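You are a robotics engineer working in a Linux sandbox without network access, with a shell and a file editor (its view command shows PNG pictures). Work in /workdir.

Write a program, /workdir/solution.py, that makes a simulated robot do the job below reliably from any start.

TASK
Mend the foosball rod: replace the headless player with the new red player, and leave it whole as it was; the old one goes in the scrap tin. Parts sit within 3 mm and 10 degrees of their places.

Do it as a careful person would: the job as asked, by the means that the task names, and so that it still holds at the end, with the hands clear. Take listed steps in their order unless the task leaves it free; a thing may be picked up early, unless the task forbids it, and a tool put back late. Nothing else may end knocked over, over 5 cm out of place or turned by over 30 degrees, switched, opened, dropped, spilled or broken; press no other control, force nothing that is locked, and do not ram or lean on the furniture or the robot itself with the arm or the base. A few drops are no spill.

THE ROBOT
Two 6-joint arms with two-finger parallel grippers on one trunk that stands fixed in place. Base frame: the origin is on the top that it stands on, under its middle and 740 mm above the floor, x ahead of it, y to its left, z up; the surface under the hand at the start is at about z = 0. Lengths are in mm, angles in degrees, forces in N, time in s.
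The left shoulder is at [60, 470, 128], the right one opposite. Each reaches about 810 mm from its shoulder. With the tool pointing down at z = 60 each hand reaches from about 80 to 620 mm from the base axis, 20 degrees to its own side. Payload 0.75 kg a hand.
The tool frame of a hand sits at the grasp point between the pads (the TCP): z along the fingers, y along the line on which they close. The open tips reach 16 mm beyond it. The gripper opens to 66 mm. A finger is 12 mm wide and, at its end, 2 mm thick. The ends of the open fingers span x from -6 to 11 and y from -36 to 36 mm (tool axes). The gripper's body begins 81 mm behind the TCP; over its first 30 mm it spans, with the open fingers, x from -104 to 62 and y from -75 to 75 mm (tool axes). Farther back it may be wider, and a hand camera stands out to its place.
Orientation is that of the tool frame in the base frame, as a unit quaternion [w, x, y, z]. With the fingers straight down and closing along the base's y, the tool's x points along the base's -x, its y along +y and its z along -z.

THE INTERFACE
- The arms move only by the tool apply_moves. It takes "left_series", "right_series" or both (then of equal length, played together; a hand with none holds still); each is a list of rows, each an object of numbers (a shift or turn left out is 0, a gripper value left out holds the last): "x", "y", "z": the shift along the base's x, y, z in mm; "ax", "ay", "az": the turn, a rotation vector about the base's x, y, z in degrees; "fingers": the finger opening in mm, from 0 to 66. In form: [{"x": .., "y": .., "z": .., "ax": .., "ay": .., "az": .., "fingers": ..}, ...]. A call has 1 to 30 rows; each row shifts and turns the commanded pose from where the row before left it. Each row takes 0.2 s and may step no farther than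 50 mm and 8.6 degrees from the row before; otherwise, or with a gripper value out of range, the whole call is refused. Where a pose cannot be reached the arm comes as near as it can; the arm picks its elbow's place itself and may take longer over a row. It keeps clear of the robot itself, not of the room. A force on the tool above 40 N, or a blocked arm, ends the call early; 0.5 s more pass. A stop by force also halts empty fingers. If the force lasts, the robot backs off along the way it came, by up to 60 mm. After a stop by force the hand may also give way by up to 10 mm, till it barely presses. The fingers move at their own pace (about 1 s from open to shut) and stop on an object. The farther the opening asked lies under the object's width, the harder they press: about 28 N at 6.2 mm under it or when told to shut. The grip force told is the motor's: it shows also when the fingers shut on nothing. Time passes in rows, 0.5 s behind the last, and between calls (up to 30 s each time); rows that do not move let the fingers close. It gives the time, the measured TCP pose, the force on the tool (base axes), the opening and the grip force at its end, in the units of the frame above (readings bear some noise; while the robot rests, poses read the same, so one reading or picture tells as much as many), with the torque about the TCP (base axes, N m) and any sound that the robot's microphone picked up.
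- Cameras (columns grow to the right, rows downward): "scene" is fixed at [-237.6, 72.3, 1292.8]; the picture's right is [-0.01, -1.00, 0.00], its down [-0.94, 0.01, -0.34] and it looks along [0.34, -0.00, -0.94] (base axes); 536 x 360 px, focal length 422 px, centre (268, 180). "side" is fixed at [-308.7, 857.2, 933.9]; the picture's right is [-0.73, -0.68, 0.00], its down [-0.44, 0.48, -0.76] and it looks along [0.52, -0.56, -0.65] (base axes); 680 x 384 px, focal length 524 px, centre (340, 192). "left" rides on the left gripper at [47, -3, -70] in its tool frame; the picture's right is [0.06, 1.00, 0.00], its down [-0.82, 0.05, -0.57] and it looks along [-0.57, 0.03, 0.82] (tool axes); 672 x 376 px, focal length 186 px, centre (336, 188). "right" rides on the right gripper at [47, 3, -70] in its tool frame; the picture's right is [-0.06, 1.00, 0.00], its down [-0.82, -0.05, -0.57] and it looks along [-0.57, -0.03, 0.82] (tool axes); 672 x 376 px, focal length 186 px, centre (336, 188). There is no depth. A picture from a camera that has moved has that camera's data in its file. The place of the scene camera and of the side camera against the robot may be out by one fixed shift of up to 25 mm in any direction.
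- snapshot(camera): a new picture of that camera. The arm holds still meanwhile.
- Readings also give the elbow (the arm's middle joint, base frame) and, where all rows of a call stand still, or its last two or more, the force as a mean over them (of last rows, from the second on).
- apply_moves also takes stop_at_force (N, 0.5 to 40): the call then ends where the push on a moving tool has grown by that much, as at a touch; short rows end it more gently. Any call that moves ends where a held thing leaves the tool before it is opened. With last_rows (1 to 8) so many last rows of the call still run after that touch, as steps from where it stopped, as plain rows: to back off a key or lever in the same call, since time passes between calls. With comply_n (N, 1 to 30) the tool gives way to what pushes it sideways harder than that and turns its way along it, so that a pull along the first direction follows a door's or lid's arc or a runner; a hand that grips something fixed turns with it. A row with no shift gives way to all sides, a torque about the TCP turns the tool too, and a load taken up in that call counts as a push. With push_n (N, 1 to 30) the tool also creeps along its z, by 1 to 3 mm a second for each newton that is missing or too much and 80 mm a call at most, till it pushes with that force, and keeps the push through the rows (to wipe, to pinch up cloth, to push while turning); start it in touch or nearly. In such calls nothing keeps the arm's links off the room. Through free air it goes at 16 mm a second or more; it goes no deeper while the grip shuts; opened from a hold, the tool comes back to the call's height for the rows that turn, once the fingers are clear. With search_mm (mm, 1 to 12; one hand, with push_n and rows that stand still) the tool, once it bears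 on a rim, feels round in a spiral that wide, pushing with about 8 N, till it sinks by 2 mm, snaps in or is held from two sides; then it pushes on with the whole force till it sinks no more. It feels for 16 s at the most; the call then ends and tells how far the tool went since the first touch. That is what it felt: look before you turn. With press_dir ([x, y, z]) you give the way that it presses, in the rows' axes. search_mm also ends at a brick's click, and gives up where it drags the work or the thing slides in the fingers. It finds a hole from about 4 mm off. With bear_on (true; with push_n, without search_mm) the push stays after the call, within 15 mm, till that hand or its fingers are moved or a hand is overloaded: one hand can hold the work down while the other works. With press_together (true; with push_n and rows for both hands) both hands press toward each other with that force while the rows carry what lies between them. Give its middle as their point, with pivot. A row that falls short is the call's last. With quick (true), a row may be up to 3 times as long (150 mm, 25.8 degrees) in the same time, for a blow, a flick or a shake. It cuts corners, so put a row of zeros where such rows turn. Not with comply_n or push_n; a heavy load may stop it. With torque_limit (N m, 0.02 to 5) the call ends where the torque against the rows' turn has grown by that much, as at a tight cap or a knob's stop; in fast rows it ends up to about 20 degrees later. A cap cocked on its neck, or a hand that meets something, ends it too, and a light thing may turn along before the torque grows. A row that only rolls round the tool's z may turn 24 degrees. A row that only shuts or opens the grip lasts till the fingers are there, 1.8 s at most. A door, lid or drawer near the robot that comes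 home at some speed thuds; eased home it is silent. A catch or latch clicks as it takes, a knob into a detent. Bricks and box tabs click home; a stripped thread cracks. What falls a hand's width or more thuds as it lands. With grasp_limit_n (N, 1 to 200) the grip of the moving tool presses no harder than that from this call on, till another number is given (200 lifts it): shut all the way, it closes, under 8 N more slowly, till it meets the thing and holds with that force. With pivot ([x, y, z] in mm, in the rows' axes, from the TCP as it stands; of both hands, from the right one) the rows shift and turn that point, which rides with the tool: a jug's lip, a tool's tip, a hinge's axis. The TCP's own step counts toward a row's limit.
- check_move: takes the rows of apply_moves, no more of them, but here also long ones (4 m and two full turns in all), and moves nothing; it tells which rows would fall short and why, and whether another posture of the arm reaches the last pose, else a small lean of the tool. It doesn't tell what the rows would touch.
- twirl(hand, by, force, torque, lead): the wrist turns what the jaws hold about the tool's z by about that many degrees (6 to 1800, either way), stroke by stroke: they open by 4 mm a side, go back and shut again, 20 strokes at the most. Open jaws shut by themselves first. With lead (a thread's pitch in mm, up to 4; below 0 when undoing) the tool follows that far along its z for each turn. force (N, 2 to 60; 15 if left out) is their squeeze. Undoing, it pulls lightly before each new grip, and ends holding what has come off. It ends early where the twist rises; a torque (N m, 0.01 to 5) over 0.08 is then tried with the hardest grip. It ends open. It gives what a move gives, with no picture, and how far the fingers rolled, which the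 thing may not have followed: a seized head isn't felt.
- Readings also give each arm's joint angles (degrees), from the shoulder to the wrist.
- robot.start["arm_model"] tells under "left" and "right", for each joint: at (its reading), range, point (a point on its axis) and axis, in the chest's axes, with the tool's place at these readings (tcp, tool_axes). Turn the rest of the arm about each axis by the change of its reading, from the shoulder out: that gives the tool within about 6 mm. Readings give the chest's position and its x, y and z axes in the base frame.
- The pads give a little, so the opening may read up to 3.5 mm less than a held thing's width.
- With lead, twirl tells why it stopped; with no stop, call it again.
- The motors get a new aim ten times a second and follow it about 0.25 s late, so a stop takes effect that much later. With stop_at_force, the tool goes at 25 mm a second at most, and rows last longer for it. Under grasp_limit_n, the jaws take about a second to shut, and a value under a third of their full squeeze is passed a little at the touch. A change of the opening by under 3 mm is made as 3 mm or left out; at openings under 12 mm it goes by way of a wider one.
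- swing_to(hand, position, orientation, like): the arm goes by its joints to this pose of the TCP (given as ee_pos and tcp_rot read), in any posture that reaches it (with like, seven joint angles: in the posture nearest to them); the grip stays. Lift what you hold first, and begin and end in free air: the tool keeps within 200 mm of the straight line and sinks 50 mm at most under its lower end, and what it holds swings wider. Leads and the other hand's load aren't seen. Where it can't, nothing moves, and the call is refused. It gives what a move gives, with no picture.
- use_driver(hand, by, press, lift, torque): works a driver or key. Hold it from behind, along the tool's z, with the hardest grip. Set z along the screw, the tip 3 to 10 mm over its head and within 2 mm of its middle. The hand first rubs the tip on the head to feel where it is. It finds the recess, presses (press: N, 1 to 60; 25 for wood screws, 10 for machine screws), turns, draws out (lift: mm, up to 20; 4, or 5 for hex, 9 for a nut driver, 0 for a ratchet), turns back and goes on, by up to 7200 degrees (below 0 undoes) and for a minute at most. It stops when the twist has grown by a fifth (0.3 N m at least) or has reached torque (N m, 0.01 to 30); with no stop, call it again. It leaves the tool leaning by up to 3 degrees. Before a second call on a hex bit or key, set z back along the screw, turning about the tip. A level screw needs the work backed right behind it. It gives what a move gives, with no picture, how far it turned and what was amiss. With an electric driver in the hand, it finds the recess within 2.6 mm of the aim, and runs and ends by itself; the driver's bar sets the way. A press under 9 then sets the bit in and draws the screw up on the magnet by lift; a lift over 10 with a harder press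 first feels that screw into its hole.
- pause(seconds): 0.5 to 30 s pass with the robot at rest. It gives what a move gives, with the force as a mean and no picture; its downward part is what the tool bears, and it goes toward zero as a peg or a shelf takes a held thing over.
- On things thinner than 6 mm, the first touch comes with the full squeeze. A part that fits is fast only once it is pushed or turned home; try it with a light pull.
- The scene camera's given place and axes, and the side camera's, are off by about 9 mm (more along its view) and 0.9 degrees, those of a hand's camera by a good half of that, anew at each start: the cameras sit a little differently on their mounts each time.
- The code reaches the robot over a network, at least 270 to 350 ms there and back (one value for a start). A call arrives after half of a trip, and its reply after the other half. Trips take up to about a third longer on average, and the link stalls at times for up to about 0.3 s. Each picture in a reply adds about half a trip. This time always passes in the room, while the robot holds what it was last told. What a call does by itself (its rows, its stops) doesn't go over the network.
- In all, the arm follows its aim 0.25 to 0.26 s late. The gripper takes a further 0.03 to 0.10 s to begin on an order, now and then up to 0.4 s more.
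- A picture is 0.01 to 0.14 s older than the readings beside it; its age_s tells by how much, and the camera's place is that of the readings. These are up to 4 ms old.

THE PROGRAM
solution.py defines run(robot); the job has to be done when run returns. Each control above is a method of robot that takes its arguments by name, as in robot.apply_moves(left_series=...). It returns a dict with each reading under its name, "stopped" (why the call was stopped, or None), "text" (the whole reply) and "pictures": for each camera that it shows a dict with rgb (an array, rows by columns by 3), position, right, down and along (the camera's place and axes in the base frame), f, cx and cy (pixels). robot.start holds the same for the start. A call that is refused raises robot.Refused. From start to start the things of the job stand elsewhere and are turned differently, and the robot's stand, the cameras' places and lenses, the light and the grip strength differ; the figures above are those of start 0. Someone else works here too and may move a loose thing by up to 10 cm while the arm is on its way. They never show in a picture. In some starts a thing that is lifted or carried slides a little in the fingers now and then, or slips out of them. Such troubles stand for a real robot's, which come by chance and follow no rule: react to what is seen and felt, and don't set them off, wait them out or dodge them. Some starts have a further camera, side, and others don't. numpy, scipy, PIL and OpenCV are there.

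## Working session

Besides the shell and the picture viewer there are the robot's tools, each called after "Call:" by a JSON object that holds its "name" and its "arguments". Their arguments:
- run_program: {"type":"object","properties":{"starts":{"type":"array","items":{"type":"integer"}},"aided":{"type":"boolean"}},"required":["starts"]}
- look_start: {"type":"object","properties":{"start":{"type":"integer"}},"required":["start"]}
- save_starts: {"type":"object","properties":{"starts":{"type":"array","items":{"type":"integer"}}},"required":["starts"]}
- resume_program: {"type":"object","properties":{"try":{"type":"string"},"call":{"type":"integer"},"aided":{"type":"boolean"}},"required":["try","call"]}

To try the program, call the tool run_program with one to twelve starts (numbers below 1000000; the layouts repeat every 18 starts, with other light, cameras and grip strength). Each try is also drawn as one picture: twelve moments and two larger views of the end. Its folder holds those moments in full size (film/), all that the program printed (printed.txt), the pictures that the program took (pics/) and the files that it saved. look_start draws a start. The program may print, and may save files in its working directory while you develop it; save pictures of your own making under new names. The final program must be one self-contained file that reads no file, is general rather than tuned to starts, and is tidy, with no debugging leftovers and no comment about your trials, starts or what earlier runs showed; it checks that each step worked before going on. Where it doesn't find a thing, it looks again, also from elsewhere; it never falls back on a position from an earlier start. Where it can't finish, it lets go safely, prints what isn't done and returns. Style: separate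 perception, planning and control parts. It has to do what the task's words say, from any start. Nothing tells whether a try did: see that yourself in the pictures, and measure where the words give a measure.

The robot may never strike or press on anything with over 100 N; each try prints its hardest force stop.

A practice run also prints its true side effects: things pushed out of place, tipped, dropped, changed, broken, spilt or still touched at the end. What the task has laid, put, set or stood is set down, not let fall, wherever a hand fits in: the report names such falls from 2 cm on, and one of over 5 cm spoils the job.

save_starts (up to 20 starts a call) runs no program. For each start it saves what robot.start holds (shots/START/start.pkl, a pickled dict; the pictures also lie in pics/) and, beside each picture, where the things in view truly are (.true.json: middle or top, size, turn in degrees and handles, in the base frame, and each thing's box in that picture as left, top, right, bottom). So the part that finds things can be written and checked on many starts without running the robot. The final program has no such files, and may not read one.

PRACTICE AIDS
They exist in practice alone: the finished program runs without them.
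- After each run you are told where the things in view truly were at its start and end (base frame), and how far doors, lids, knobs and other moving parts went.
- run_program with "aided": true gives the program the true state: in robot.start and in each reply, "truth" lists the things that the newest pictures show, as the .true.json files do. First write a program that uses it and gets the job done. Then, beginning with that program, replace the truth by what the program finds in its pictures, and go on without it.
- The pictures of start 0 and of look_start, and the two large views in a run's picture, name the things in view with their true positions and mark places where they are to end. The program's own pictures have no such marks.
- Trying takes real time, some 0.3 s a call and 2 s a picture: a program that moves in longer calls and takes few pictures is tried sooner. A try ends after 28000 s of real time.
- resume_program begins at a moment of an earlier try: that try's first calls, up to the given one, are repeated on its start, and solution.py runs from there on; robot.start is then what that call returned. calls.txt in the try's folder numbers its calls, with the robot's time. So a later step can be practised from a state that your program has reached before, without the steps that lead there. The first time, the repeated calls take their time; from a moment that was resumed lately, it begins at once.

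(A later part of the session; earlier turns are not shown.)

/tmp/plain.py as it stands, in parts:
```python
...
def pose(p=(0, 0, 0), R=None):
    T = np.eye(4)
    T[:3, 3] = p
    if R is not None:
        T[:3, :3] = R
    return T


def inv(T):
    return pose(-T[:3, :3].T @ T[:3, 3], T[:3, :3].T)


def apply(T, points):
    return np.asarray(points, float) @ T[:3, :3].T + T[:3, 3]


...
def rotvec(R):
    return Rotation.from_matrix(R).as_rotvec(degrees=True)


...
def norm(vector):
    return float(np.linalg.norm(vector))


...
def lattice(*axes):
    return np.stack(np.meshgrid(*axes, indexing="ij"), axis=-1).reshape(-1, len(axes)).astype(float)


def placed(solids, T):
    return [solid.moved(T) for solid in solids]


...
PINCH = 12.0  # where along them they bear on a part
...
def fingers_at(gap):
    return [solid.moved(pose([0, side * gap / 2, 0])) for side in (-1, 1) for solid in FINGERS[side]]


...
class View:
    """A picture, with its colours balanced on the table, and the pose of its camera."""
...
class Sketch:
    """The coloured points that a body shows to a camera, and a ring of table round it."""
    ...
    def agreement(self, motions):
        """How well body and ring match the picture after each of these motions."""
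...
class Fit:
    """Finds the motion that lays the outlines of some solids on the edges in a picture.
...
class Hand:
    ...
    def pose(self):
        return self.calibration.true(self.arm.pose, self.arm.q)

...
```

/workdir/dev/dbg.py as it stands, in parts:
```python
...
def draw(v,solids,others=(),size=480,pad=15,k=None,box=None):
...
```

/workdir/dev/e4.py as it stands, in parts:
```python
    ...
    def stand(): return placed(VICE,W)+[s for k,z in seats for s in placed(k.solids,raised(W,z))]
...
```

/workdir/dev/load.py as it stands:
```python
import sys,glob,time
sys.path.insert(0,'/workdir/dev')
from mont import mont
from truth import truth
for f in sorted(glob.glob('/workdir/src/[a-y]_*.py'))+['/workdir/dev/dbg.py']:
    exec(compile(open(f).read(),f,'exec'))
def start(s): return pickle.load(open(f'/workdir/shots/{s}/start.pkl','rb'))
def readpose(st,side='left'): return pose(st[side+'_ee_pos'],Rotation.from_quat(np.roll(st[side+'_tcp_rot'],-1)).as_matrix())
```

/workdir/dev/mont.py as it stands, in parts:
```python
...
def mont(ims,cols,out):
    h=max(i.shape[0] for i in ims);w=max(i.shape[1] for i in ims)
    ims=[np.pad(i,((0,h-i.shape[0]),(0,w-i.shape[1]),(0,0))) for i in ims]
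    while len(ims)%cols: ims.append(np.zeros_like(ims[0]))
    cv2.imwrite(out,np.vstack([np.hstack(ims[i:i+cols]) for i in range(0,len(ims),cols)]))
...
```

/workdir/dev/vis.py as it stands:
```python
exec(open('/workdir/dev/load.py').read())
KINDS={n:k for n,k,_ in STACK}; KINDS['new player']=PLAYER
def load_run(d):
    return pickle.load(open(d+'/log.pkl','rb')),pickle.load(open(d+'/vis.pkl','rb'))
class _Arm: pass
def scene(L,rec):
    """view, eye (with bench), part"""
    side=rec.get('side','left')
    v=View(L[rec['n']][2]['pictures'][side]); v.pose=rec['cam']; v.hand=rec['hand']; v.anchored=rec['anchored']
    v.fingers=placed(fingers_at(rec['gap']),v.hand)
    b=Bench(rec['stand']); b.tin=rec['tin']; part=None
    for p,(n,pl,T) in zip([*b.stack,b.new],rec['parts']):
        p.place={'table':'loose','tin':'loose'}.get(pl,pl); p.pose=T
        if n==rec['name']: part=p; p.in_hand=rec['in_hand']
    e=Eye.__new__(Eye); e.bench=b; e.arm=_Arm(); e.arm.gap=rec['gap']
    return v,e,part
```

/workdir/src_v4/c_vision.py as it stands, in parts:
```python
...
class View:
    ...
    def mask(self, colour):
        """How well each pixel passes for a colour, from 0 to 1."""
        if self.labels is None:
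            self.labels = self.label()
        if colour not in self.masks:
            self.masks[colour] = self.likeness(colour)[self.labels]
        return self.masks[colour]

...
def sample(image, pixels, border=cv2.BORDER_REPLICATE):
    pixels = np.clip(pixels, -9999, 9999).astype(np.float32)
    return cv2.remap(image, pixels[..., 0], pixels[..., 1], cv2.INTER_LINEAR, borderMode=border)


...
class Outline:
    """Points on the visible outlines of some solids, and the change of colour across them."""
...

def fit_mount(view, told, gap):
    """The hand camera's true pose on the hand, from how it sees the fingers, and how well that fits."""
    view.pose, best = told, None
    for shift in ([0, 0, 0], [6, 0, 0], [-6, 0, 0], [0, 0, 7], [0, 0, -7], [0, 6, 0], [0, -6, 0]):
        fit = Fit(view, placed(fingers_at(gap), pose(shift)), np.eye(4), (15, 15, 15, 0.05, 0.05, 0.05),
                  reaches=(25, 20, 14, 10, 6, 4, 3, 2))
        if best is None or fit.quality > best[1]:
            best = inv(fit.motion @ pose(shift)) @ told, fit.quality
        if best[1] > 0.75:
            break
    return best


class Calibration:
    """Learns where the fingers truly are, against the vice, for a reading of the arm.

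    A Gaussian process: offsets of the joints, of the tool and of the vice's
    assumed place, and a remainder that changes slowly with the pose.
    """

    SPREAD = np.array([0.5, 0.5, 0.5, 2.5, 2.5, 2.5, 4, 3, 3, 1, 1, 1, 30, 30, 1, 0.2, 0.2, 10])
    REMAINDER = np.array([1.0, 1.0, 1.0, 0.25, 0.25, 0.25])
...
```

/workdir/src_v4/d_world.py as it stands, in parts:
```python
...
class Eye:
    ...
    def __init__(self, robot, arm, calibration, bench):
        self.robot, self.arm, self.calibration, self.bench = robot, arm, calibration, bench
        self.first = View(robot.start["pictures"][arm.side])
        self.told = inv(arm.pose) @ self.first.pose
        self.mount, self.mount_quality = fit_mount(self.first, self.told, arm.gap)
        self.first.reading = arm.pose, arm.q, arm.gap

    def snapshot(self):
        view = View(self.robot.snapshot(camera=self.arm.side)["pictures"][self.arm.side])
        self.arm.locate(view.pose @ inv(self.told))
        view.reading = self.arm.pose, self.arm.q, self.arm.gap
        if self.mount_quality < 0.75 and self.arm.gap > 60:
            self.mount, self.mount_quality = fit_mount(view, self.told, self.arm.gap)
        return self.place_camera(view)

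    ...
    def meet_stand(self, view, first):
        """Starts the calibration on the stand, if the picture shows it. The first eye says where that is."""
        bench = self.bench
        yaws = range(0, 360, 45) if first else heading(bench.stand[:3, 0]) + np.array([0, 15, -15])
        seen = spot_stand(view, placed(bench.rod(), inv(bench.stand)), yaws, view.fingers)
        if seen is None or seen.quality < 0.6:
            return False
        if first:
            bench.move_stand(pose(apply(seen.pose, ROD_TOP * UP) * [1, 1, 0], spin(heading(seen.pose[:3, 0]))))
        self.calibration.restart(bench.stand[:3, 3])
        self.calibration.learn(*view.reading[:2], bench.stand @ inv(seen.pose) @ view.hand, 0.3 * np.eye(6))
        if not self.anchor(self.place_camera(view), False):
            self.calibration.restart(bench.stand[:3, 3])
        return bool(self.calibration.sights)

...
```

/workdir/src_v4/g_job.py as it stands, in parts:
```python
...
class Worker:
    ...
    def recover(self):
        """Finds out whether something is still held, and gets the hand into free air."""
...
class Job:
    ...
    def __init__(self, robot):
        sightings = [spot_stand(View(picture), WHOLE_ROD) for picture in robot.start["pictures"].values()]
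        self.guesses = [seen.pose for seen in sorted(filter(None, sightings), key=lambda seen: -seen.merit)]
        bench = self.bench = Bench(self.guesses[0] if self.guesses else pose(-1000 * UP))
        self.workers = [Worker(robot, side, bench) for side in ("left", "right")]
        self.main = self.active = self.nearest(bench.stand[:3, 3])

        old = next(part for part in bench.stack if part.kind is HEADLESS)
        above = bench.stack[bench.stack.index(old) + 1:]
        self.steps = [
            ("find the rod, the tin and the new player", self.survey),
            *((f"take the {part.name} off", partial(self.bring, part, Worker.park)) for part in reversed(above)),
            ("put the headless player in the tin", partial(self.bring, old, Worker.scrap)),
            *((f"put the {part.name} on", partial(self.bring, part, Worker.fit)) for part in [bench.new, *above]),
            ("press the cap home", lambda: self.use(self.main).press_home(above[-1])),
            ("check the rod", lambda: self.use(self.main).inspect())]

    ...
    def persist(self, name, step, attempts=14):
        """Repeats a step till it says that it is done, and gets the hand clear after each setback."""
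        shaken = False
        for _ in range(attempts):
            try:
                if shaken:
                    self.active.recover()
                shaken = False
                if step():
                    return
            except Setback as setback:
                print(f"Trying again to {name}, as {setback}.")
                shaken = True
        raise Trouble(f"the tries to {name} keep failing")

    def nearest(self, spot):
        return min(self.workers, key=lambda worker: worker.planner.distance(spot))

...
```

```bash
cd /workdir; export OMP_NUM_THREADS=1 OPENBLAS_NUM_THREADS=1; cat > dev/t36.py <<'EOF'
exec(open('/workdir/dev/vis.py').read())
L,V=load_run('runs/021_start59')
st=L[0][2]
v=View(st['pictures']['left']); told=inv(readpose(st))@v.pose; gap=st['left_finger_gap']
ims=[]
for shift in ([0, 0, 0], [6, 0, 0], [-6, 0, 0], [0, 0, 7], [0, 0, -7], [0, 6, 0], [0, -6, 0]):
    v.pose=told
    fit = Fit(v, placed(fingers_at(gap), pose(shift)), np.eye(4), (15, 15, 15, 0.05, 0.05, 0.05), reaches=(25, 20, 14, 10, 6, 4, 3, 2))
    print(shift, round(fit.quality,2), fit.count, (fit.motion@pose(shift))[:3,3])
    ims.append(draw(v,placed(fingers_at(gap),fit.motion@pose(shift)),box=(100,120,560,376),k=1.4))
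mont(ims[:4],2,'pics/m.png')
EOF
python3 dev/t36.py
```

```text
[0, 0, 0] 0.71 270 [ 6.1  -4.18 -9.06]
[6, 0, 0] 0.72 270 [ 6.1  -4.18 -9.1 ]
[-6, 0, 0] 0.78 206 [0.7  0.04 5.22]
[0, 0, 7] 0.7 270 [ 6.1  -4.18 -9.06]
[0, 0, -7] 0.72 270 [ 6.1  -4.17 -9.08]
[0, 6, 0] 0.77 206 [0.71 0.04 5.19]
[0, -6, 0] 0.71 271 [ 6.1  -4.18 -9.04]
```

View /workdir/pics/m.png

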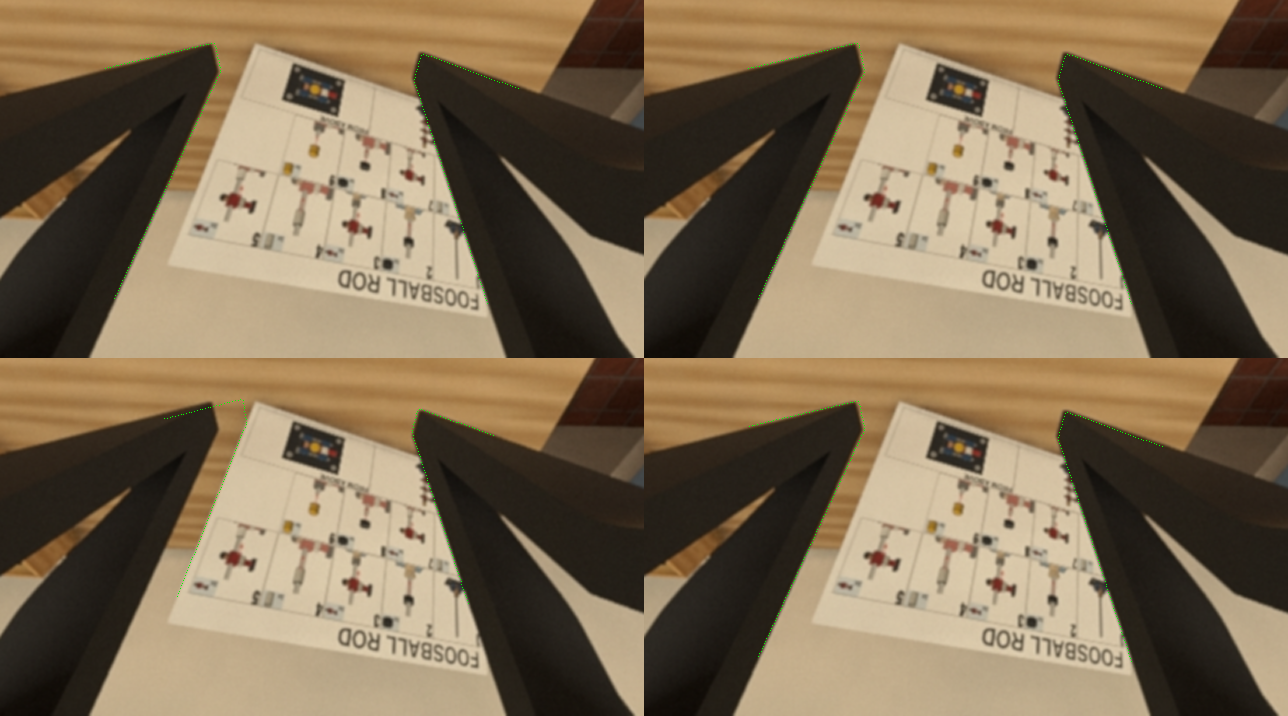

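```bash
cd /workdir; export OMP_NUM_THREADS=1 OPENBLAS_NUM_THREADS=1; cat > dev/t37.py <<'EOF'
exec(open('/workdir/dev/vis.py').read())
def starts():
    yield 59,load_run('runs/021_start59')[0][0][2]
    for s in range(int(sys.argv[1]),int(sys.argv[2])): yield s,start(s)
rows=[]
for s,st in starts():
  for side in ('left','right'):
    v=View(st['pictures'][side]); told=inv(readpose(st,side))@v.pose; gap=st[side+'_finger_gap']; v.pose=told
    F=fingers_at(gap); res=[]
    for shift in ([0, 0, 0], [6, 0, 0], [-6, 0, 0], [0, 0, 7], [0, 0, -7], [0, 6, 0], [0, -6, 0]):
        fit = Fit(v, placed(F, pose(shift)), np.eye(4), (15, 15, 15, 0.05, 0.05, 0.05), reaches=(25, 20, 14, 10, 6, 4, 3, 2))
        T=fit.motion@pose(shift)
        body=Sketch(v,placed(F[::2],T)).agreement(np.eye(4)[None])[0,0]
        res.append((fit.quality*body**4,fit.quality,body,T))
    best=max(res,key=lambda r:r[0]); T=best[3]
    wrong=[(round(r[1],2),round(float(r[2]),2)) for r in res if norm(r[3][:3,3]-T[:3,3])>1.5]
    f2=Fit(v,placed(F,T),T,(15,15,15,.4,.4,.4),reaches=(3,2,2,2)); T2=f2.motion@T
    tip=lambda T:apply(T,[0,0,PINCH])-[0,0,PINCH]
    rows.append(np.r_[tip(T),tip(T2)-tip(T),rotvec(T2[:3,:3]),best[1],f2.quality])
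    print(s,side[0],'q%.2f b%.2f'%best[1:3],tip(T),'| q%.2f'%f2.quality,tip(T2)-tip(T),rotvec(T2[:3,:3]),wrong[:3])
rows=np.array(rows)
for k in (0,1): print(rows[k::2].mean(0),rows[k::2].std(0),sep='\n')
EOF
python3 dev/t37.py 0 24
```

```text
59 l q0.78 b0.82 [0.7  0.03 5.22] | q0.78 [0.13 0.45 1.06] [ 0.37 -0.19  1.01] [(0.71, 0.83), (0.72, 0.82), (0.7, 0.83)]
59 r q0.88 b0.81 [ 7.48 -2.64 -3.03] | q0.88 [-0.13  0.    0.21] [ 0.15 -0.29  0.11] []
0 l q0.86 b0.86 [ 0.32  3.04 -1.54] | q0.96 [ 0.07 -0.6  -0.42] [ 0.44  0.24 -0.59] []
0 r q1.00 b0.84 [1.46 1.51 2.3 ] | q1.00 [ 0.16  0.06 -0.21] [-0.37  0.34 -0.16] []
1 l q1.00 b0.85 [-3.1   1.31  1.26] | q1.00 [-0.09 -0.08  0.14] [ 0.4  -0.22  0.14] []
1 r q0.83 b0.82 [ 0.49 -0.39  6.5 ] | q0.96 [-0.17  0.56  0.59] [-0.68 -0.36  0.36] []
2 l q1.00 b0.85 [ 3.94 -2.5  -5.42] | q1.00 [ 0.09  0.05 -0.09] [-0.02  0.19  0.08] []
2 r q1.00 b0.89 [ 1.34  0.3  -9.79] | q1.00 [-0.14  0.05  0.17] [-0.07 -0.3   0.04] []
3 l q0.98 b0.88 [-1.52  3.58  2.21] | q0.97 [ 0.14 -0.08 -0.22] [0.38 0.24 0.14] []
3 r q0.95 b0.88 [ 4.06  0.85 -9.02] | q0.94 [ 0.13 -0.13 -0.14] [ 0.27  0.29 -0.05] []
4 l q1.00 b0.81 [ 7.   -0.29 -4.41] | q1.00 [-0.11  0.21  0.11] [ 0.06 -0.23  0.45] []
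4 r q0.86 b0.79 [ 7.32  0.9  -1.08] | q0.86 [-0.05 -0.03  0.07] [ 0.25 -0.13  0.1 ] []
5 l q0.98 b0.82 [-2.33 -2.41 10.86] | q0.96 [ 0.06  0.1  -0.08] [0.1  0.15 0.27] []
5 r q0.87 b0.77 [ 7.25 -2.45 -2.14] | q0.87 [-0.15  0.14  0.33] [-0.33 -0.35  0.03] []
6 l q0.86 b0.80 [5.84 2.4  6.43] | q1.00 [0.23 0.36 0.16] [0.22 0.19 0.79] [(0.46, 0.87)]
6 r q0.97 b0.89 [-0.4  -4.67 -2.28] | q0.98 [ 0.04 -0.22 -0.09] [-0.02 -0.   -0.43] []
7 l q0.87 b0.79 [ 5.45 -3.85  5.52] | q0.98 [-0.07  0.4  -0.5 ] [-0.03  0.01  0.68] [(0.46, 0.85)]
7 r q0.93 b0.82 [3.28 3.41 1.37] | q0.93 [-0.04 -0.21 -0.18] [ 0.06 -0.02 -0.34] []
8 l q0.94 b0.85 [-3.61 -3.82  7.1 ] | q0.97 [-0.2   0.26 -0.08] [ 0.12 -0.3   0.59] []
8 r q0.87 b0.82 [ 5.33  0.14 -1.24] | q0.89 [-0.07 -0.1  -0.21] [-0.28 -0.07 -0.36] []
9 l q1.00 b0.86 [-0.47  2.04  2.86] | q1.00 [ 0.11 -0.24 -0.15] [ 0.3   0.27 -0.19] []
9 r q0.93 b0.81 [2.01 3.86 3.59] | q0.93 [-0.04 -0.08 -0.13] [-0.25  0.01 -0.34] []
10 l q0.99 b0.87 [-8.03 -5.3  11.26] | q1.00 [-0.01 -0.19  0.01] [ 0.54 -0.    0.08] [(0.43, 0.78)]
10 r q1.00 b0.81 [ 2.57 -1.21  0.69] | q1.00 [ 0.1  -0.11 -0.11] [ 0.23  0.23 -0.05] []
11 l q1.00 b0.86 [ 1.3  -1.85 -3.43] | q1.00 [ 0.05 -0.15 -0.09] [0.47 0.09 0.07] []
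11 r q0.89 b0.85 [1.43 1.98 2.6 ] | q0.89 [-0.02 -0.11 -0.16] [ 0.12  0.   -0.13] []
12 l q0.96 b0.75 [12.2   2.1  -3.17] | q0.96 [ 0.14 -0.11 -0.23] [0.6  0.28 0.23] [(0.34, 0.59), (0.37, 0.49), (0.5, 0.78)]
12 r q0.98 b0.79 [ 8.57 -2.04 -7.81] | q0.98 [-0.04  0.26  0.11] [-0.2  -0.07  0.33] []
13 l q1.00 b0.81 [ 2.19 -2.79 -1.86] | q0.99 [-0.14  0.15  0.07] [ 0.01 -0.28  0.29] []
13 r q1.00 b0.86 [-2.02  0.16  3.57] | q1.00 [ 0.11 -0.12 -0.11] [-0.21  0.19 -0.37] []
14 l q0.98 b0.84 [ 0.3  -2.26 -2.03] | q0.99 [-0.01 -0.21  0.07] [ 0.21  0.   -0.21] []
14 r q0.90 b0.81 [ 4.07  5.19 -0.7 ] | q0.90 [0.04 0.05 0.  ] [-0.02  0.06  0.09] []
15 l q0.95 b0.83 [ 4.31 -2.71 -0.41] | q0.96 [ 0.03 -0.24 -0.01] [0.55 0.08 0.03] []
15 r q0.98 b0.85 [ 5.18 -5.84 -2.44] | q1.00 [ 0.21  0.15 -0.39] [-0.49  0.37 -0.11] []
16 l q0.97 b0.83 [ 3.26 -1.02 -1.5 ] | q0.98 [ 0.03  0.12 -0.1 ] [0.19 0.09 0.36] []
16 r q0.98 b0.86 [-0.09 -4.24  2.11] | q0.97 [-0.14  0.15  0.16] [-0.44 -0.31 -0.09] []
17 l q1.00 b0.83 [ 1.22 -0.5   1.78] | q1.00 [-0.01  0.12 -0.  ] [ 0.01 -0.01  0.26] []
17 r q0.87 b0.79 [9.74 1.31 9.19] | q0.90 [ 0.11 -0.31 -0.77] [ 0.25  0.44 -0.36] [(0.45, 0.87), (0.45, 0.87), (0.45, 0.87)]
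18 l q0.99 b0.82 [-2.45 -4.16  9.08] | q1.00 [-0.11 -0.02  0.11] [ 0.61 -0.2   0.41] []
18 r q0.97 b0.90 [ 0.05  2.42 -5.38] | q0.97 [ 0.07 -0.14 -0.07] [ 0.05  0.12 -0.22] []
19 l q1.00 b0.83 [0.91 0.04 2.78] | q1.00 [ 0.01 -0.03 -0.02] [ 0.03  0.03 -0.04] []
19 r q0.90 b0.84 [  7.9    0.98 -10.34] | q0.98 [ 0.23 -0.33 -0.47] [ 0.61  0.49 -0.15] []
20 l q1.00 b0.83 [ 11.1   -2.45 -11.26] | q1.00 [ 0.03  0.18 -0.03] [0.18 0.05 0.45] [(0.34, 0.66), (0.48, 0.69)]
20 r q0.87 b0.76 [11.85 -2.59 -7.3 ] | q0.87 [ 0.1  -0.1  -0.37] [-0.07  0.29 -0.24] []
21 l q0.92 b0.78 [3.8  2.78 4.43] | q0.98 [-0.17 -0.27  0.27] [ 0.71 -0.41  0.08] []
21 r q0.98 b0.83 [0.17 0.41 2.6 ] | q0.98 [-0.09  0.02  0.09] [-0.5  -0.26 -0.33] []
22 l q1.00 b0.81 [ 8.98  2.96 -5.76] | q1.00 [ 0.24  0.08 -0.32] [-0.25  0.55 -0.01] [(0.57, 0.59), (0.51, 0.79)]
22 r q0.88 b0.84 [ 0.37 -4.91  3.5 ] | q0.89 [-0.14 -0.2  -0.07] [ 0.12 -0.28 -0.28] []
23 l q1.00 b0.86 [ 4.97 -0.61 -9.4 ] | q1.00 [ 0.35  0.07 -0.4 ] [0.13 0.77 0.23] []
23 r q0.90 b0.82 [ 3.36 -0.04 -4.17] | q0.91 [-0.12  0.18  0.38] [-0.09 -0.28  0.26] []
[ 2.25 -0.65  0.82  0.03  0.01 -0.03  0.25  0.06  0.22  0.96  0.98]
[4.62 2.55 5.78 0.13 0.24 0.29 0.24 0.26 0.33 0.06 0.04]
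[ 3.71 -0.3  -1.15 -0.   -0.02 -0.05 -0.08  0.01 -0.11  0.93  0.94]
[3.58 2.77 5.02 0.12 0.19 0.28 0.3  0.26 0.22 0.05 0.05]
```

```bash
cd /workdir; export OMP_NUM_THREADS=1 OPENBLAS_NUM_THREADS=1; python3 - <<'EOF'
s=open('src/c_vision.py').read()
a=s.index('def fit_mount('); b=s.index('class Calibration')
s=s[:a]+'''def fit_mount(view, told, gap):
    """The hand camera's true pose on the hand, from how it sees the fingers, and how well that fits."""
    view.pose, mount, best = told, told, 0.0
    for shift in np.vstack([np.zeros(3), 7 * np.eye(3), -7 * np.eye(3), 7 * lattice((-1, 1), (0,), (-1, 1))]):
        fingers = placed(fingers_at(gap), pose(shift))
        rough = Fit(view, fingers, np.eye(4), (15, 15, 15, 0.05, 0.05, 0.05), reaches=(25, 20, 14, 10, 6, 4)).motion
        fit = Fit(view, placed(fingers, rough), rough, (5, 5, 5, 0.3, 0.3, 0.3), reaches=(3, 2, 2))
        outline = Outline(view, placed(fingers, fit.motion @ rough))
        if fit.count > 100:
            merit = fit.quality * sample(view.mask("black"), (outline.pixels - 3 * outline.normals)[None]).mean()
            if merit > best:
                mount, best = inv(fit.motion @ rough @ pose(shift)) @ told, merit
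        if best > MOUNT_FITS:
            break
    return mount, best


'''+s[b:]
s=s.replace('''def fit_mount(''','''MOUNT_FITS = 0.8


def fit_mount(''')
open('src/c_vision.py','w').write(s)
s=open('src/d_world.py').read()
s=s.replace('''        if self.mount_quality < 0.75 and self.arm.gap > 60:
            self.mount, self.mount_quality = fit_mount(view, self.told, self.arm.gap)
''','''        if self.mount_merit < MOUNT_FITS and self.arm.gap > 60:
            fits = (self.mount, self.mount_merit), fit_mount(view, self.told, self.arm.gap)
            self.mount, self.mount_merit = max(fits, key=lambda fit: fit[1])
''').replace('self.mount, self.mount_quality = fit_mount(self.first','self.mount, self.mount_merit = fit_mount(self.first')
open('src/d_world.py','w').write(s)
EOF
sed -i 's/mount_quality/mount_merit/' dev/spies.py
cat > dev/t37.py <<'EOF'
exec(open('/workdir/dev/vis.py').read())
def starts():
    yield 59,load_run('runs/021_start59')[0][0][2]
    for s in range(int(sys.argv[1]),int(sys.argv[2])): yield s,start(s)
rows=[];ims=[]
for s,st in starts():
  for side in ('left','right'):
    v=View(st['pictures'][side]); told=inv(readpose(st,side))@v.pose; gap=st[side+'_finger_gap']
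    m,q=fit_mount(v,told,gap); T=told@inv(m)
    rows.append(np.r_[q,apply(T,[0,0,PINCH])-[0,0,PINCH],rotvec(T[:3,:3])])
    if q<0.87 or s==59:
        print(s,side[0],rows[-1]); v.pose=m; ims.append(draw(v,fingers_at(gap),box=(100,100,560,376),k=.9))
rows=np.array(rows)
for k in (0,1): print(rows[k::2].mean(0),rows[k::2].std(0),rows[k::2].min(0),sep='\n')
mont(ims[:12],3,'pics/m.png')
EOF
python3 dev/t37.py 0 58
```

```text
59 l [ 0.97  6.32 -4.91 -8.95  0.52  0.27 -0.72]
59 r [ 0.88  7.36 -2.64 -2.85  0.13 -0.26  0.1 ]
4 r [ 0.86  7.28  0.87 -1.04  0.22 -0.11  0.07]
20 r [ 0.77 11.95 -2.67 -7.62 -0.06  0.27 -0.2 ]
25 r [ 0.85 11.22 -3.65 -3.61 -0.16 -0.12 -0.27]
30 l [ 0.81 10.3  -1.86 -2.05  0.09 -0.1   0.18]
42 r [ 0.86  7.99  2.9  -4.21 -0.01 -0.27 -0.37]
44 r [ 0.86  3.2   0.54  5.55  0.07  0.05 -0.28]
[ 0.98  2.6  -0.01  1.28  0.12  0.07  0.15]
[0.03 4.61 2.88 5.95 0.26 0.22 0.28]
[  0.81  -8.03  -5.48 -11.27  -0.46  -0.38  -0.72]
[ 0.93  4.37 -0.38 -1.14 -0.07  0.04 -0.1 ]
[0.05 4.24 2.46 5.12 0.26 0.2  0.22]
[  0.77  -8.53  -5.7  -10.77  -0.67  -0.35  -0.49]
```

Call:
{"name": "save_starts", "arguments": {"starts": [1000,1001,1002,1003,1004,1005,1006,1007,1008,1009,1010,1011,1012,1013,1014,1015,1016,1017,1018,1019]}}

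```text
shots/1000: start.pkl, pics/000_scene.true.json, pics/000_right.true.json, pics/000_left.true.json, pics/000_side.true.json
shots/1001: start.pkl, pics/000_scene.true.json, pics/000_right.true.json, pics/000_left.true.json, pics/000_side.true.json
shots/1002: start.pkl, pics/000_scene.true.json, pics/000_right.true.json, pics/000_left.true.json, pics/000_side.true.json
shots/1003: start.pkl, pics/000_scene.true.json, pics/000_right.true.json, pics/000_left.true.json, pics/000_side.true.json
shots/1004: start.pkl, pics/000_scene.true.json, pics/000_right.true.json, pics/000_left.true.json, pics/000_side.true.json
shots/1005: start.pkl, pics/000_scene.true.json, pics/000_right.true.json, pics/000_left.true.json, pics/000_side.true.json
shots/1006: start.pkl, pics/000_scene.true.json, pics/000_right.true.json, pics/000_left.true.json, pics/000_side.true.json
shots/1007: start.pkl, pics/000_scene.true.json, pics/000_right.true.json, pics/000_left.true.json, pics/000_side.true.json
shots/1008: start.pkl, pics/000_scene.true.json, pics/000_right.true.json, pics/000_left.true.json, pics/000_side.true.json
shots/1009: start.pkl, pics/000_scene.true.json, pics/000_right.true.json, pics/000_left.true.json, pics/000_side.true.json
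shots/1010: start.pkl, pics/000_scene.true.json, pics/000_right.true.json, pics/000_left.true.json, pics/000_side.true.json
shots/1011: start.pkl, pics/000_scene.true.json, pics/000_right.true.json, pics/000_left.true.json, pics/000_side.true.json
shots/1012: start.pkl, pics/000_scene.true.json, pics/000_right.true.json, pics/000_left.true.json, pics/000_side.true.json
shots/1013: start.pkl, pics/000_scene.true.json, pics/000_right.true.json, pics/000_left.true.json, pics/000_side.true.json
shots/1014: start.pkl, pics/000_scene.true.json, pics/000_right.true.json, pics/000_left.true.json, pics/000_side.true.json
shots/1015: start.pkl, pics/000_scene.true.json, pics/000_right.true.json, pics/000_left.true.json, pics/000_side.true.json
shots/1016: start.pkl, pics/000_scene.true.json, pics/000_right.true.json, pics/000_left.true.json, pics/000_side.true.json
shots/1017: start.pkl, pics/000_scene.true.json, pics/000_right.true.json, pics/000_left.true.json, pics/000_side.true.json
shots/1018: start.pkl, pics/000_scene.true.json, pics/000_right.true.json, pics/000_left.true.json, pics/000_side.true.json
shots/1019: start.pkl, pics/000_scene.true.json, pics/000_right.true.json, pics/000_left.true.json, pics/000_side.true.json
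```

Call:
{"name": "save_starts", "arguments": {"starts": [1020,1021,1022,1023,1024,1025,1026,1027,1028,1029,1030,1031,1032,1033,1034,1035,1036,1037,1038,1039]}}

```text
shots/1020: start.pkl, pics/000_scene.true.json, pics/000_right.true.json, pics/000_left.true.json, pics/000_side.true.json
shots/1021: start.pkl, pics/000_scene.true.json, pics/000_right.true.json, pics/000_left.true.json, pics/000_side.true.json
shots/1022: start.pkl, pics/000_scene.true.json, pics/000_right.true.json, pics/000_left.true.json, pics/000_side.true.json
shots/1023: start.pkl, pics/000_scene.true.json, pics/000_right.true.json, pics/000_left.true.json, pics/000_side.true.json
shots/1024: start.pkl, pics/000_scene.true.json, pics/000_right.true.json, pics/000_left.true.json, pics/000_side.true.json
shots/1025: start.pkl, pics/000_scene.true.json, pics/000_right.true.json, pics/000_left.true.json, pics/000_side.true.json
shots/1026: start.pkl, pics/000_scene.true.json, pics/000_right.true.json, pics/000_left.true.json, pics/000_side.true.json
shots/1027: start.pkl, pics/000_scene.true.json, pics/000_right.true.json, pics/000_left.true.json, pics/000_side.true.json
shots/1028: start.pkl, pics/000_scene.true.json, pics/000_right.true.json, pics/000_left.true.json, pics/000_side.true.json
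shots/1029: start.pkl, pics/000_scene.true.json, pics/000_right.true.json, pics/000_left.true.json, pics/000_side.true.json
shots/1030: start.pkl, pics/000_scene.true.json, pics/000_right.true.json, pics/000_left.true.json, pics/000_side.true.json
shots/1031: start.pkl, pics/000_scene.true.json, pics/000_right.true.json, pics/000_left.true.json, pics/000_side.true.json
shots/1032: start.pkl, pics/000_scene.true.json, pics/000_right.true.json, pics/000_left.true.json, pics/000_side.true.json
shots/1033: start.pkl, pics/000_scene.true.json, pics/000_right.true.json, pics/000_left.true.json, pics/000_side.true.json
shots/1034: start.pkl, pics/000_scene.true.json, pics/000_right.true.json, pics/000_left.true.json, pics/000_side.true.json
shots/1035: start.pkl, pics/000_scene.true.json, pics/000_right.true.json, pics/000_left.true.json, pics/000_side.true.json
shots/1036: start.pkl, pics/000_scene.true.json, pics/000_right.true.json, pics/000_left.true.json, pics/000_side.true.json
shots/1037: start.pkl, pics/000_scene.true.json, pics/000_right.true.json, pics/000_left.true.json, pics/000_side.true.json
shots/1038: start.pkl, pics/000_scene.true.json, pics/000_right.true.json, pics/000_left.true.json, pics/000_side.true.json
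shots/1039: start.pkl, pics/000_scene.true.json, pics/000_right.true.json, pics/000_left.true.json, pics/000_side.true.json
```

Call:
{"name": "save_starts", "arguments": {"starts": [1040,1041,1042,1043,1044,1045,1046,1047,1048,1049,1050,1051,1052,1053,1054,1055,1056,1057,1058,1059]}}

```text
shots/1040: start.pkl, pics/000_scene.true.json, pics/000_right.true.json, pics/000_left.true.json, pics/000_side.true.json
shots/1041: start.pkl, pics/000_scene.true.json, pics/000_right.true.json, pics/000_left.true.json, pics/000_side.true.json
shots/1042: start.pkl, pics/000_scene.true.json, pics/000_right.true.json, pics/000_left.true.json, pics/000_side.true.json
shots/1043: start.pkl, pics/000_scene.true.json, pics/000_right.true.json, pics/000_left.true.json, pics/000_side.true.json
shots/1044: start.pkl, pics/000_scene.true.json, pics/000_right.true.json, pics/000_left.true.json, pics/000_side.true.json
shots/1045: start.pkl, pics/000_scene.true.json, pics/000_right.true.json, pics/000_left.true.json, pics/000_side.true.json
shots/1046: start.pkl, pics/000_scene.true.json, pics/000_right.true.json, pics/000_left.true.json, pics/000_side.true.json
shots/1047: start.pkl, pics/000_scene.true.json, pics/000_right.true.json, pics/000_left.true.json, pics/000_side.true.json
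shots/1048: start.pkl, pics/000_scene.true.json, pics/000_right.true.json, pics/000_left.true.json, pics/000_side.true.json
shots/1049: start.pkl, pics/000_scene.true.json, pics/000_right.true.json, pics/000_left.true.json, pics/000_side.true.json
shots/1050: start.pkl, pics/000_scene.true.json, pics/000_right.true.json, pics/000_left.true.json, pics/000_side.true.json
shots/1051: start.pkl, pics/000_scene.true.json, pics/000_right.true.json, pics/000_left.true.json, pics/000_side.true.json
shots/1052: start.pkl, pics/000_scene.true.json, pics/000_right.true.json, pics/000_left.true.json, pics/000_side.true.json
shots/1053: start.pkl, pics/000_scene.true.json, pics/000_right.true.json, pics/000_left.true.json, pics/000_side.true.json
shots/1054: start.pkl, pics/000_scene.true.json, pics/000_right.true.json, pics/000_left.true.json, pics/000_side.true.json
shots/1055: start.pkl, pics/000_scene.true.json, pics/000_right.true.json, pics/000_left.true.json, pics/000_side.true.json
shots/1056: start.pkl, pics/000_scene.true.json, pics/000_right.true.json, pics/000_left.true.json, pics/000_side.true.json
shots/1057: start.pkl, pics/000_scene.true.json, pics/000_right.true.json, pics/000_left.true.json, pics/000_side.true.json
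shots/1058: start.pkl, pics/000_scene.true.json, pics/000_right.true.json, pics/000_left.true.json, pics/000_side.true.json
shots/1059: start.pkl, pics/000_scene.true.json, pics/000_right.true.json, pics/000_left.true.json, pics/000_side.true.json
```

```bash
cd /workdir; export OMP_NUM_THREADS=1 OPENBLAS_NUM_THREADS=1; python3 dev/t37.py 1000 1060
```

```text
59 l [ 0.97  6.32 -4.91 -8.95  0.52  0.27 -0.72]
59 r [ 0.88  7.36 -2.64 -2.85  0.13 -0.26  0.1 ]
1016 r [ 0.77  7.    0.29  1.91 -0.13  0.13 -0.22]
1017 r [ 0.8  11.45  0.2  -6.05 -0.49 -0.18  0.31]
1022 r [ 0.82 11.81  2.87 -9.69 -0.43  0.45 -0.03]
1024 r [ 0.86 10.15  1.28 -6.77 -0.27  0.01  0.06]
1030 r [ 0.84  9.27 -1.5   2.76  0.3  -0.07 -0.35]
1048 r [ 0.86  1.49  1.27  6.17 -0.37  0.26  0.31]
1049 r [ 0.83  5.27 -2.17 -2.53 -0.31 -0.09  0.12]
1056 l [ 0.85 11.79 -0.7  -8.03 -0.08  0.6   0.05]
[0.97 3.46 0.86 0.33 0.12 0.03 0.07]
[0.03 4.82 2.86 5.69 0.22 0.27 0.3 ]
[  0.85  -6.2   -4.91 -12.43  -0.31  -0.62  -0.72]
[ 0.94  3.47 -0.34 -0.35 -0.15  0.05 -0.05]
[0.05 4.09 3.06 4.72 0.27 0.23 0.25]
[ 0.77 -7.31 -8.93 -9.69 -0.86 -0.5  -0.66]
```

View /workdir/pics/m.png

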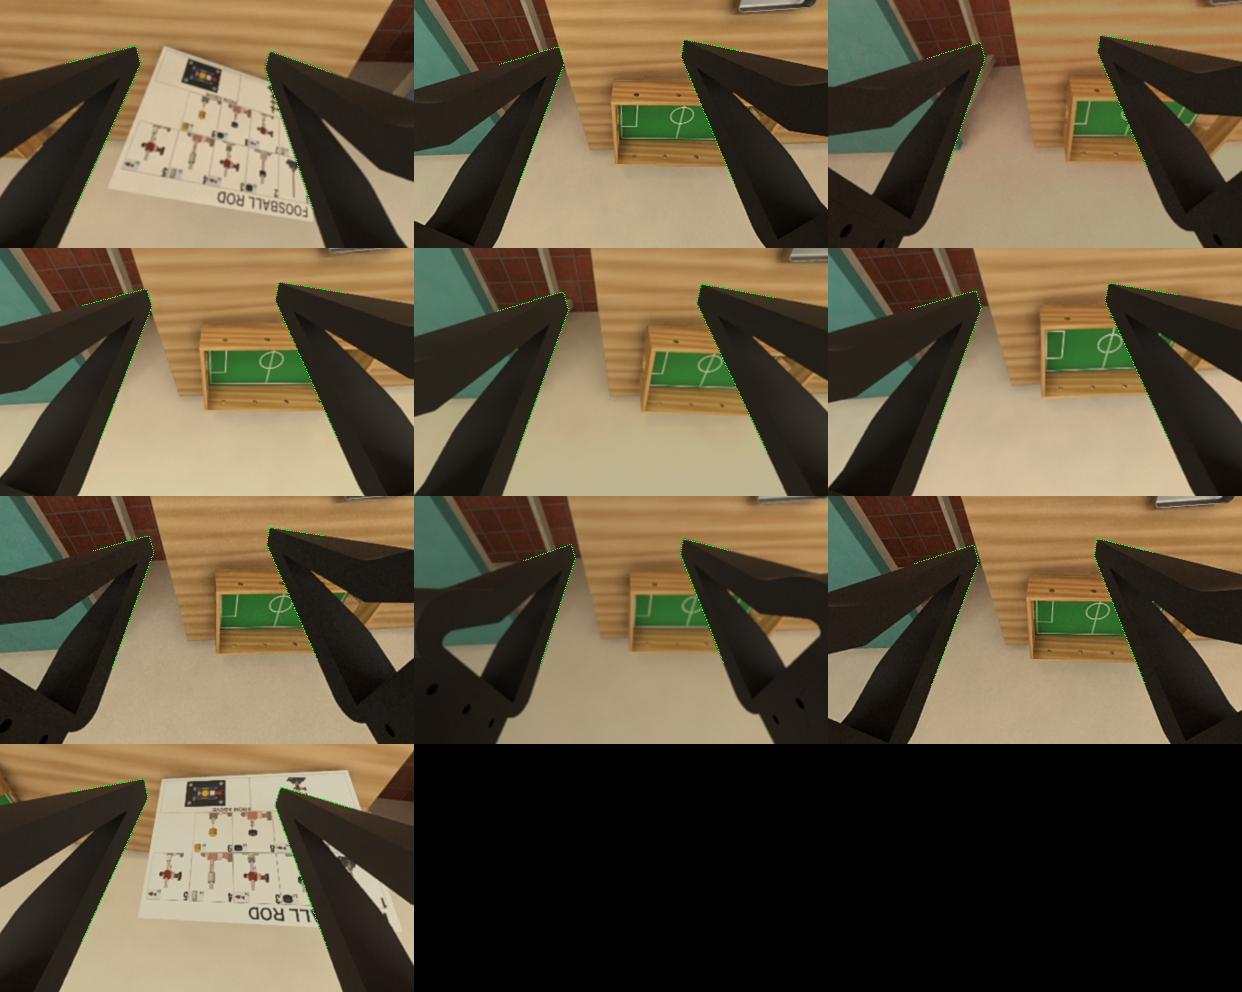

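```bash
cd /workdir; cat > dev/sub.py <<'EOF'
def sub(path, old, new):
    s = open('/workdir/src/' + path).read()
    assert s.count(old) == 1, (path, old, s.count(old))
    open('/workdir/src/' + path, "w").write(s.replace(old, new))
EOF
python3 - <<'EOF'
exec(open('/workdir/dev/sub.py').read())
sub("c_vision.py", "MOUNT_FITS = 0.8\n\n\n", "")
sub("c_vision.py", "        if best > MOUNT_FITS:\n", "        if best > 0.9:\n")
sub("d_world.py", "if self.mount_merit < MOUNT_FITS and self.arm.gap > 60:", "if self.mount_merit < 0.9 and not self.calibration.sights:")
sub("d_world.py", "        if seen is None or seen.quality < 0.6:\n", "        if seen is None or seen.quality < 0.6 or self.mount_merit < 0.7:\n")
sub("g_job.py", '''        shaken = False
        for _ in range(attempts):
            try:
                if shaken:
                    self.active.recover()
                shaken = False
''', '''        for _ in range(attempts):
            try:
                if self.shaken:
                    self.active.recover()
                self.shaken = False
''')
sub("g_job.py", '''                shaken = True
''', '''                self.shaken = True
''')
sub("g_job.py", '''        self.main = self.active = self.nearest(bench.stand[:3, 3])
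''', '''        self.main = self.active = self.nearest(bench.stand[:3, 3])
        self.shaken = False  # whether the active arm has yet to recover from a setback
''')
EOF
for f in runs/0{1[0-9],21}*/trace.txt; do grep -H -E "Setback" $f | grep -v "missed it" | cut -c1-230; done | grep -i -E "slip|slid|left the|stopped" | head -30; grep -B6 -A12 "slipped out" runs/019_start3/trace.txt | cut -c1-190 | head -60
```

```text
runs/012_start16/trace.txt:[ 65  135.3 c   21] move! Setback the arm stopped: stopped in row 10 (left hand): the held thing left the tool; the commanded pose is now the measured one
runs/012_start16/trace.txt:[ 65  135.3 c   21] take! Setback the arm stopped: stopped in row 10 (left hand): the held thing left the tool; the commanded pose is now the measured one
runs/016_start3/trace.txt:[143  291.6 c   40] travel! Setback the arm stopped: stopped in row 6 (left hand): the held thing left the tool; the commanded pose is now the measured one
runs/016_start3/trace.txt:[143  291.6 c   40] thread! Setback the arm stopped: stopped in row 6 (left hand): the held thing left the tool; the commanded pose is now the measured one
runs/016_start3/trace.txt:[143  291.6 c   40] fit! Setback the arm stopped: stopped in row 6 (left hand): the held thing left the tool; the commanded pose is now the measured one
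runs/017_start3/trace.txt:[119  254.1 c   36] travel! Setback the arm stopped: stopped in row 9 (right hand): the held thing left the tool; the commanded pose is now the measured one
runs/017_start3/trace.txt:[119  254.1 c   36] scrap! Setback the arm stopped: stopped in row 9 (right hand): the held thing left the tool; the commanded pose is now the measured one
runs/017_start8/trace.txt:[ 79  170.2 c   35] move! Setback the arm stopped: stopped in row 4 (left hand): the force on the tool passed its limit at 52 N (the readings are from after the stop); the commanded pose is now the measur
runs/017_start8/trace.txt:[ 79  170.2 c   35] park! Setback the arm stopped: stopped in row 4 (left hand): the force on the tool passed its limit at 52 N (the readings are from after the stop); the commanded pose is now the measur
runs/017_start8/trace.txt:[ 82  174.2 c   35] move! Setback the arm stopped: stopped in row 3 (left hand): the force on the tool passed its limit at 54 N (the readings are from after the stop); the commanded pose is now the measur
runs/017_start8/trace.txt:[ 82  174.2 c   35] recover! Setback the arm stopped: stopped in row 3 (left hand): the force on the tool passed its limit at 54 N (the readings are from after the stop); the commanded pose is now the mea
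runs/017_start8/trace.txt:[ 85  178.6 c   35] move! Setback the arm stopped: stopped in row 3 (left hand): the force on the tool passed its limit at 48 N (the readings are from after the stop); the commanded pose is now the measur
runs/017_start8/trace.txt:[ 85  178.6 c   35] recover! Setback the arm stopped: stopped in row 3 (left hand): the force on the tool passed its limit at 48 N (the readings are from after the stop); the commanded pose is now the mea
runs/017_start8/trace.txt:[ 88  182.6 c   35] move! Setback the arm stopped: stopped in row 3 (left hand): the force on the tool passed its limit at 50 N (the readings are from after the stop); the commanded pose is now the measur
runs/017_start8/trace.txt:[ 88  182.6 c   35] recover! Setback the arm stopped: stopped in row 3 (left hand): the force on the tool passed its limit at 50 N (the readings are from after the stop); the commanded pose is now the mea
runs/017_start8/trace.txt:[ 91  186.7 c   35] move! Setback the arm stopped: stopped in row 3 (left hand): the force on the tool passed its limit at 44 N (the readings are from after the stop); the commanded pose is now the measur
runs/017_start8/trace.txt:[ 91  186.7 c   35] recover! Setback the arm stopped: stopped in row 3 (left hand): the force on the tool passed its limit at 44 N (the readings are from after the stop); the commanded pose is now the mea
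runs/017_start8/trace.txt:[115  231.6 c   39] move! Setback the arm stopped: stopped in row 3 (left hand): the force on the tool passed its limit at 49 N (the readings are from after the stop); the commanded pose is now the measur
runs/017_start8/trace.txt:[115  231.6 c   39] park! Setback the arm stopped: stopped in row 3 (left hand): the force on the tool passed its limit at 49 N (the readings are from after the stop); the commanded pose is now the measur
runs/017_start8/trace.txt:[118  235.7 c   39] move! Setback the arm stopped: stopped in row 3 (left hand): the force on the tool passed its limit at 55 N (the readings are from after the stop); the commanded pose is now the measur
runs/017_start8/trace.txt:[118  235.7 c   39] recover! Setback the arm stopped: stopped in row 3 (left hand): the force on the tool passed its limit at 55 N (the readings are from after the stop); the commanded pose is now the mea
runs/017_start8/trace.txt:[121  239.7 c   39] move! Setback the arm stopped: stopped in row 3 (left hand): the force on the tool passed its limit at 54 N (the readings are from after the stop); the commanded pose is now the measur
runs/017_start8/trace.txt:[121  239.7 c   39] recover! Setback the arm stopped: stopped in row 3 (left hand): the force on the tool passed its limit at 54 N (the readings are from after the stop); the commanded pose is now the mea
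runs/017_start8/trace.txt:[124  243.8 c   39] move! Setback the arm stopped: stopped in row 3 (left hand): the force on the tool passed its limit at 54 N (the readings are from after the stop); the commanded pose is now the measur
runs/017_start8/trace.txt:[124  243.8 c   39] recover! Setback the arm stopped: stopped in row 3 (left hand): the force on the tool passed its limit at 54 N (the readings are from after the stop); the commanded pose is now the mea
runs/017_start8/trace.txt:[127  247.9 c   39] move! Setback the arm stopped: stopped in row 3 (left hand): the force on the tool passed its limit at 49 N (the readings are from after the stop); the commanded pose is now the measur
runs/017_start8/trace.txt:[127  247.9 c   39] recover! Setback the arm stopped: stopped in row 3 (left hand): the force on the tool passed its limit at 49 N (the readings are from after the stop); the commanded pose is now the mea
runs/017_start8/trace.txt:[130  251.9 c   39] move! Setback the arm stopped: stopped in row 3 (left hand): the force on the tool passed its limit at 50 N (the readings are from after the stop); the commanded pose is now the measur
runs/017_start8/trace.txt:[130  251.9 c   39] recover! Setback the arm stopped: stopped in row 3 (left hand): the force on the tool passed its limit at 50 N (the readings are from after the stop); the commanded pose is now the mea
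runs/017_start8/trace.txt:[133  256.0 c   39] move! Setback the arm stopped: stopped in row 3 (left hand): the force on the tool passed its limit at 46 N (the readings are from after the stop); the commanded pose is now the measur
```

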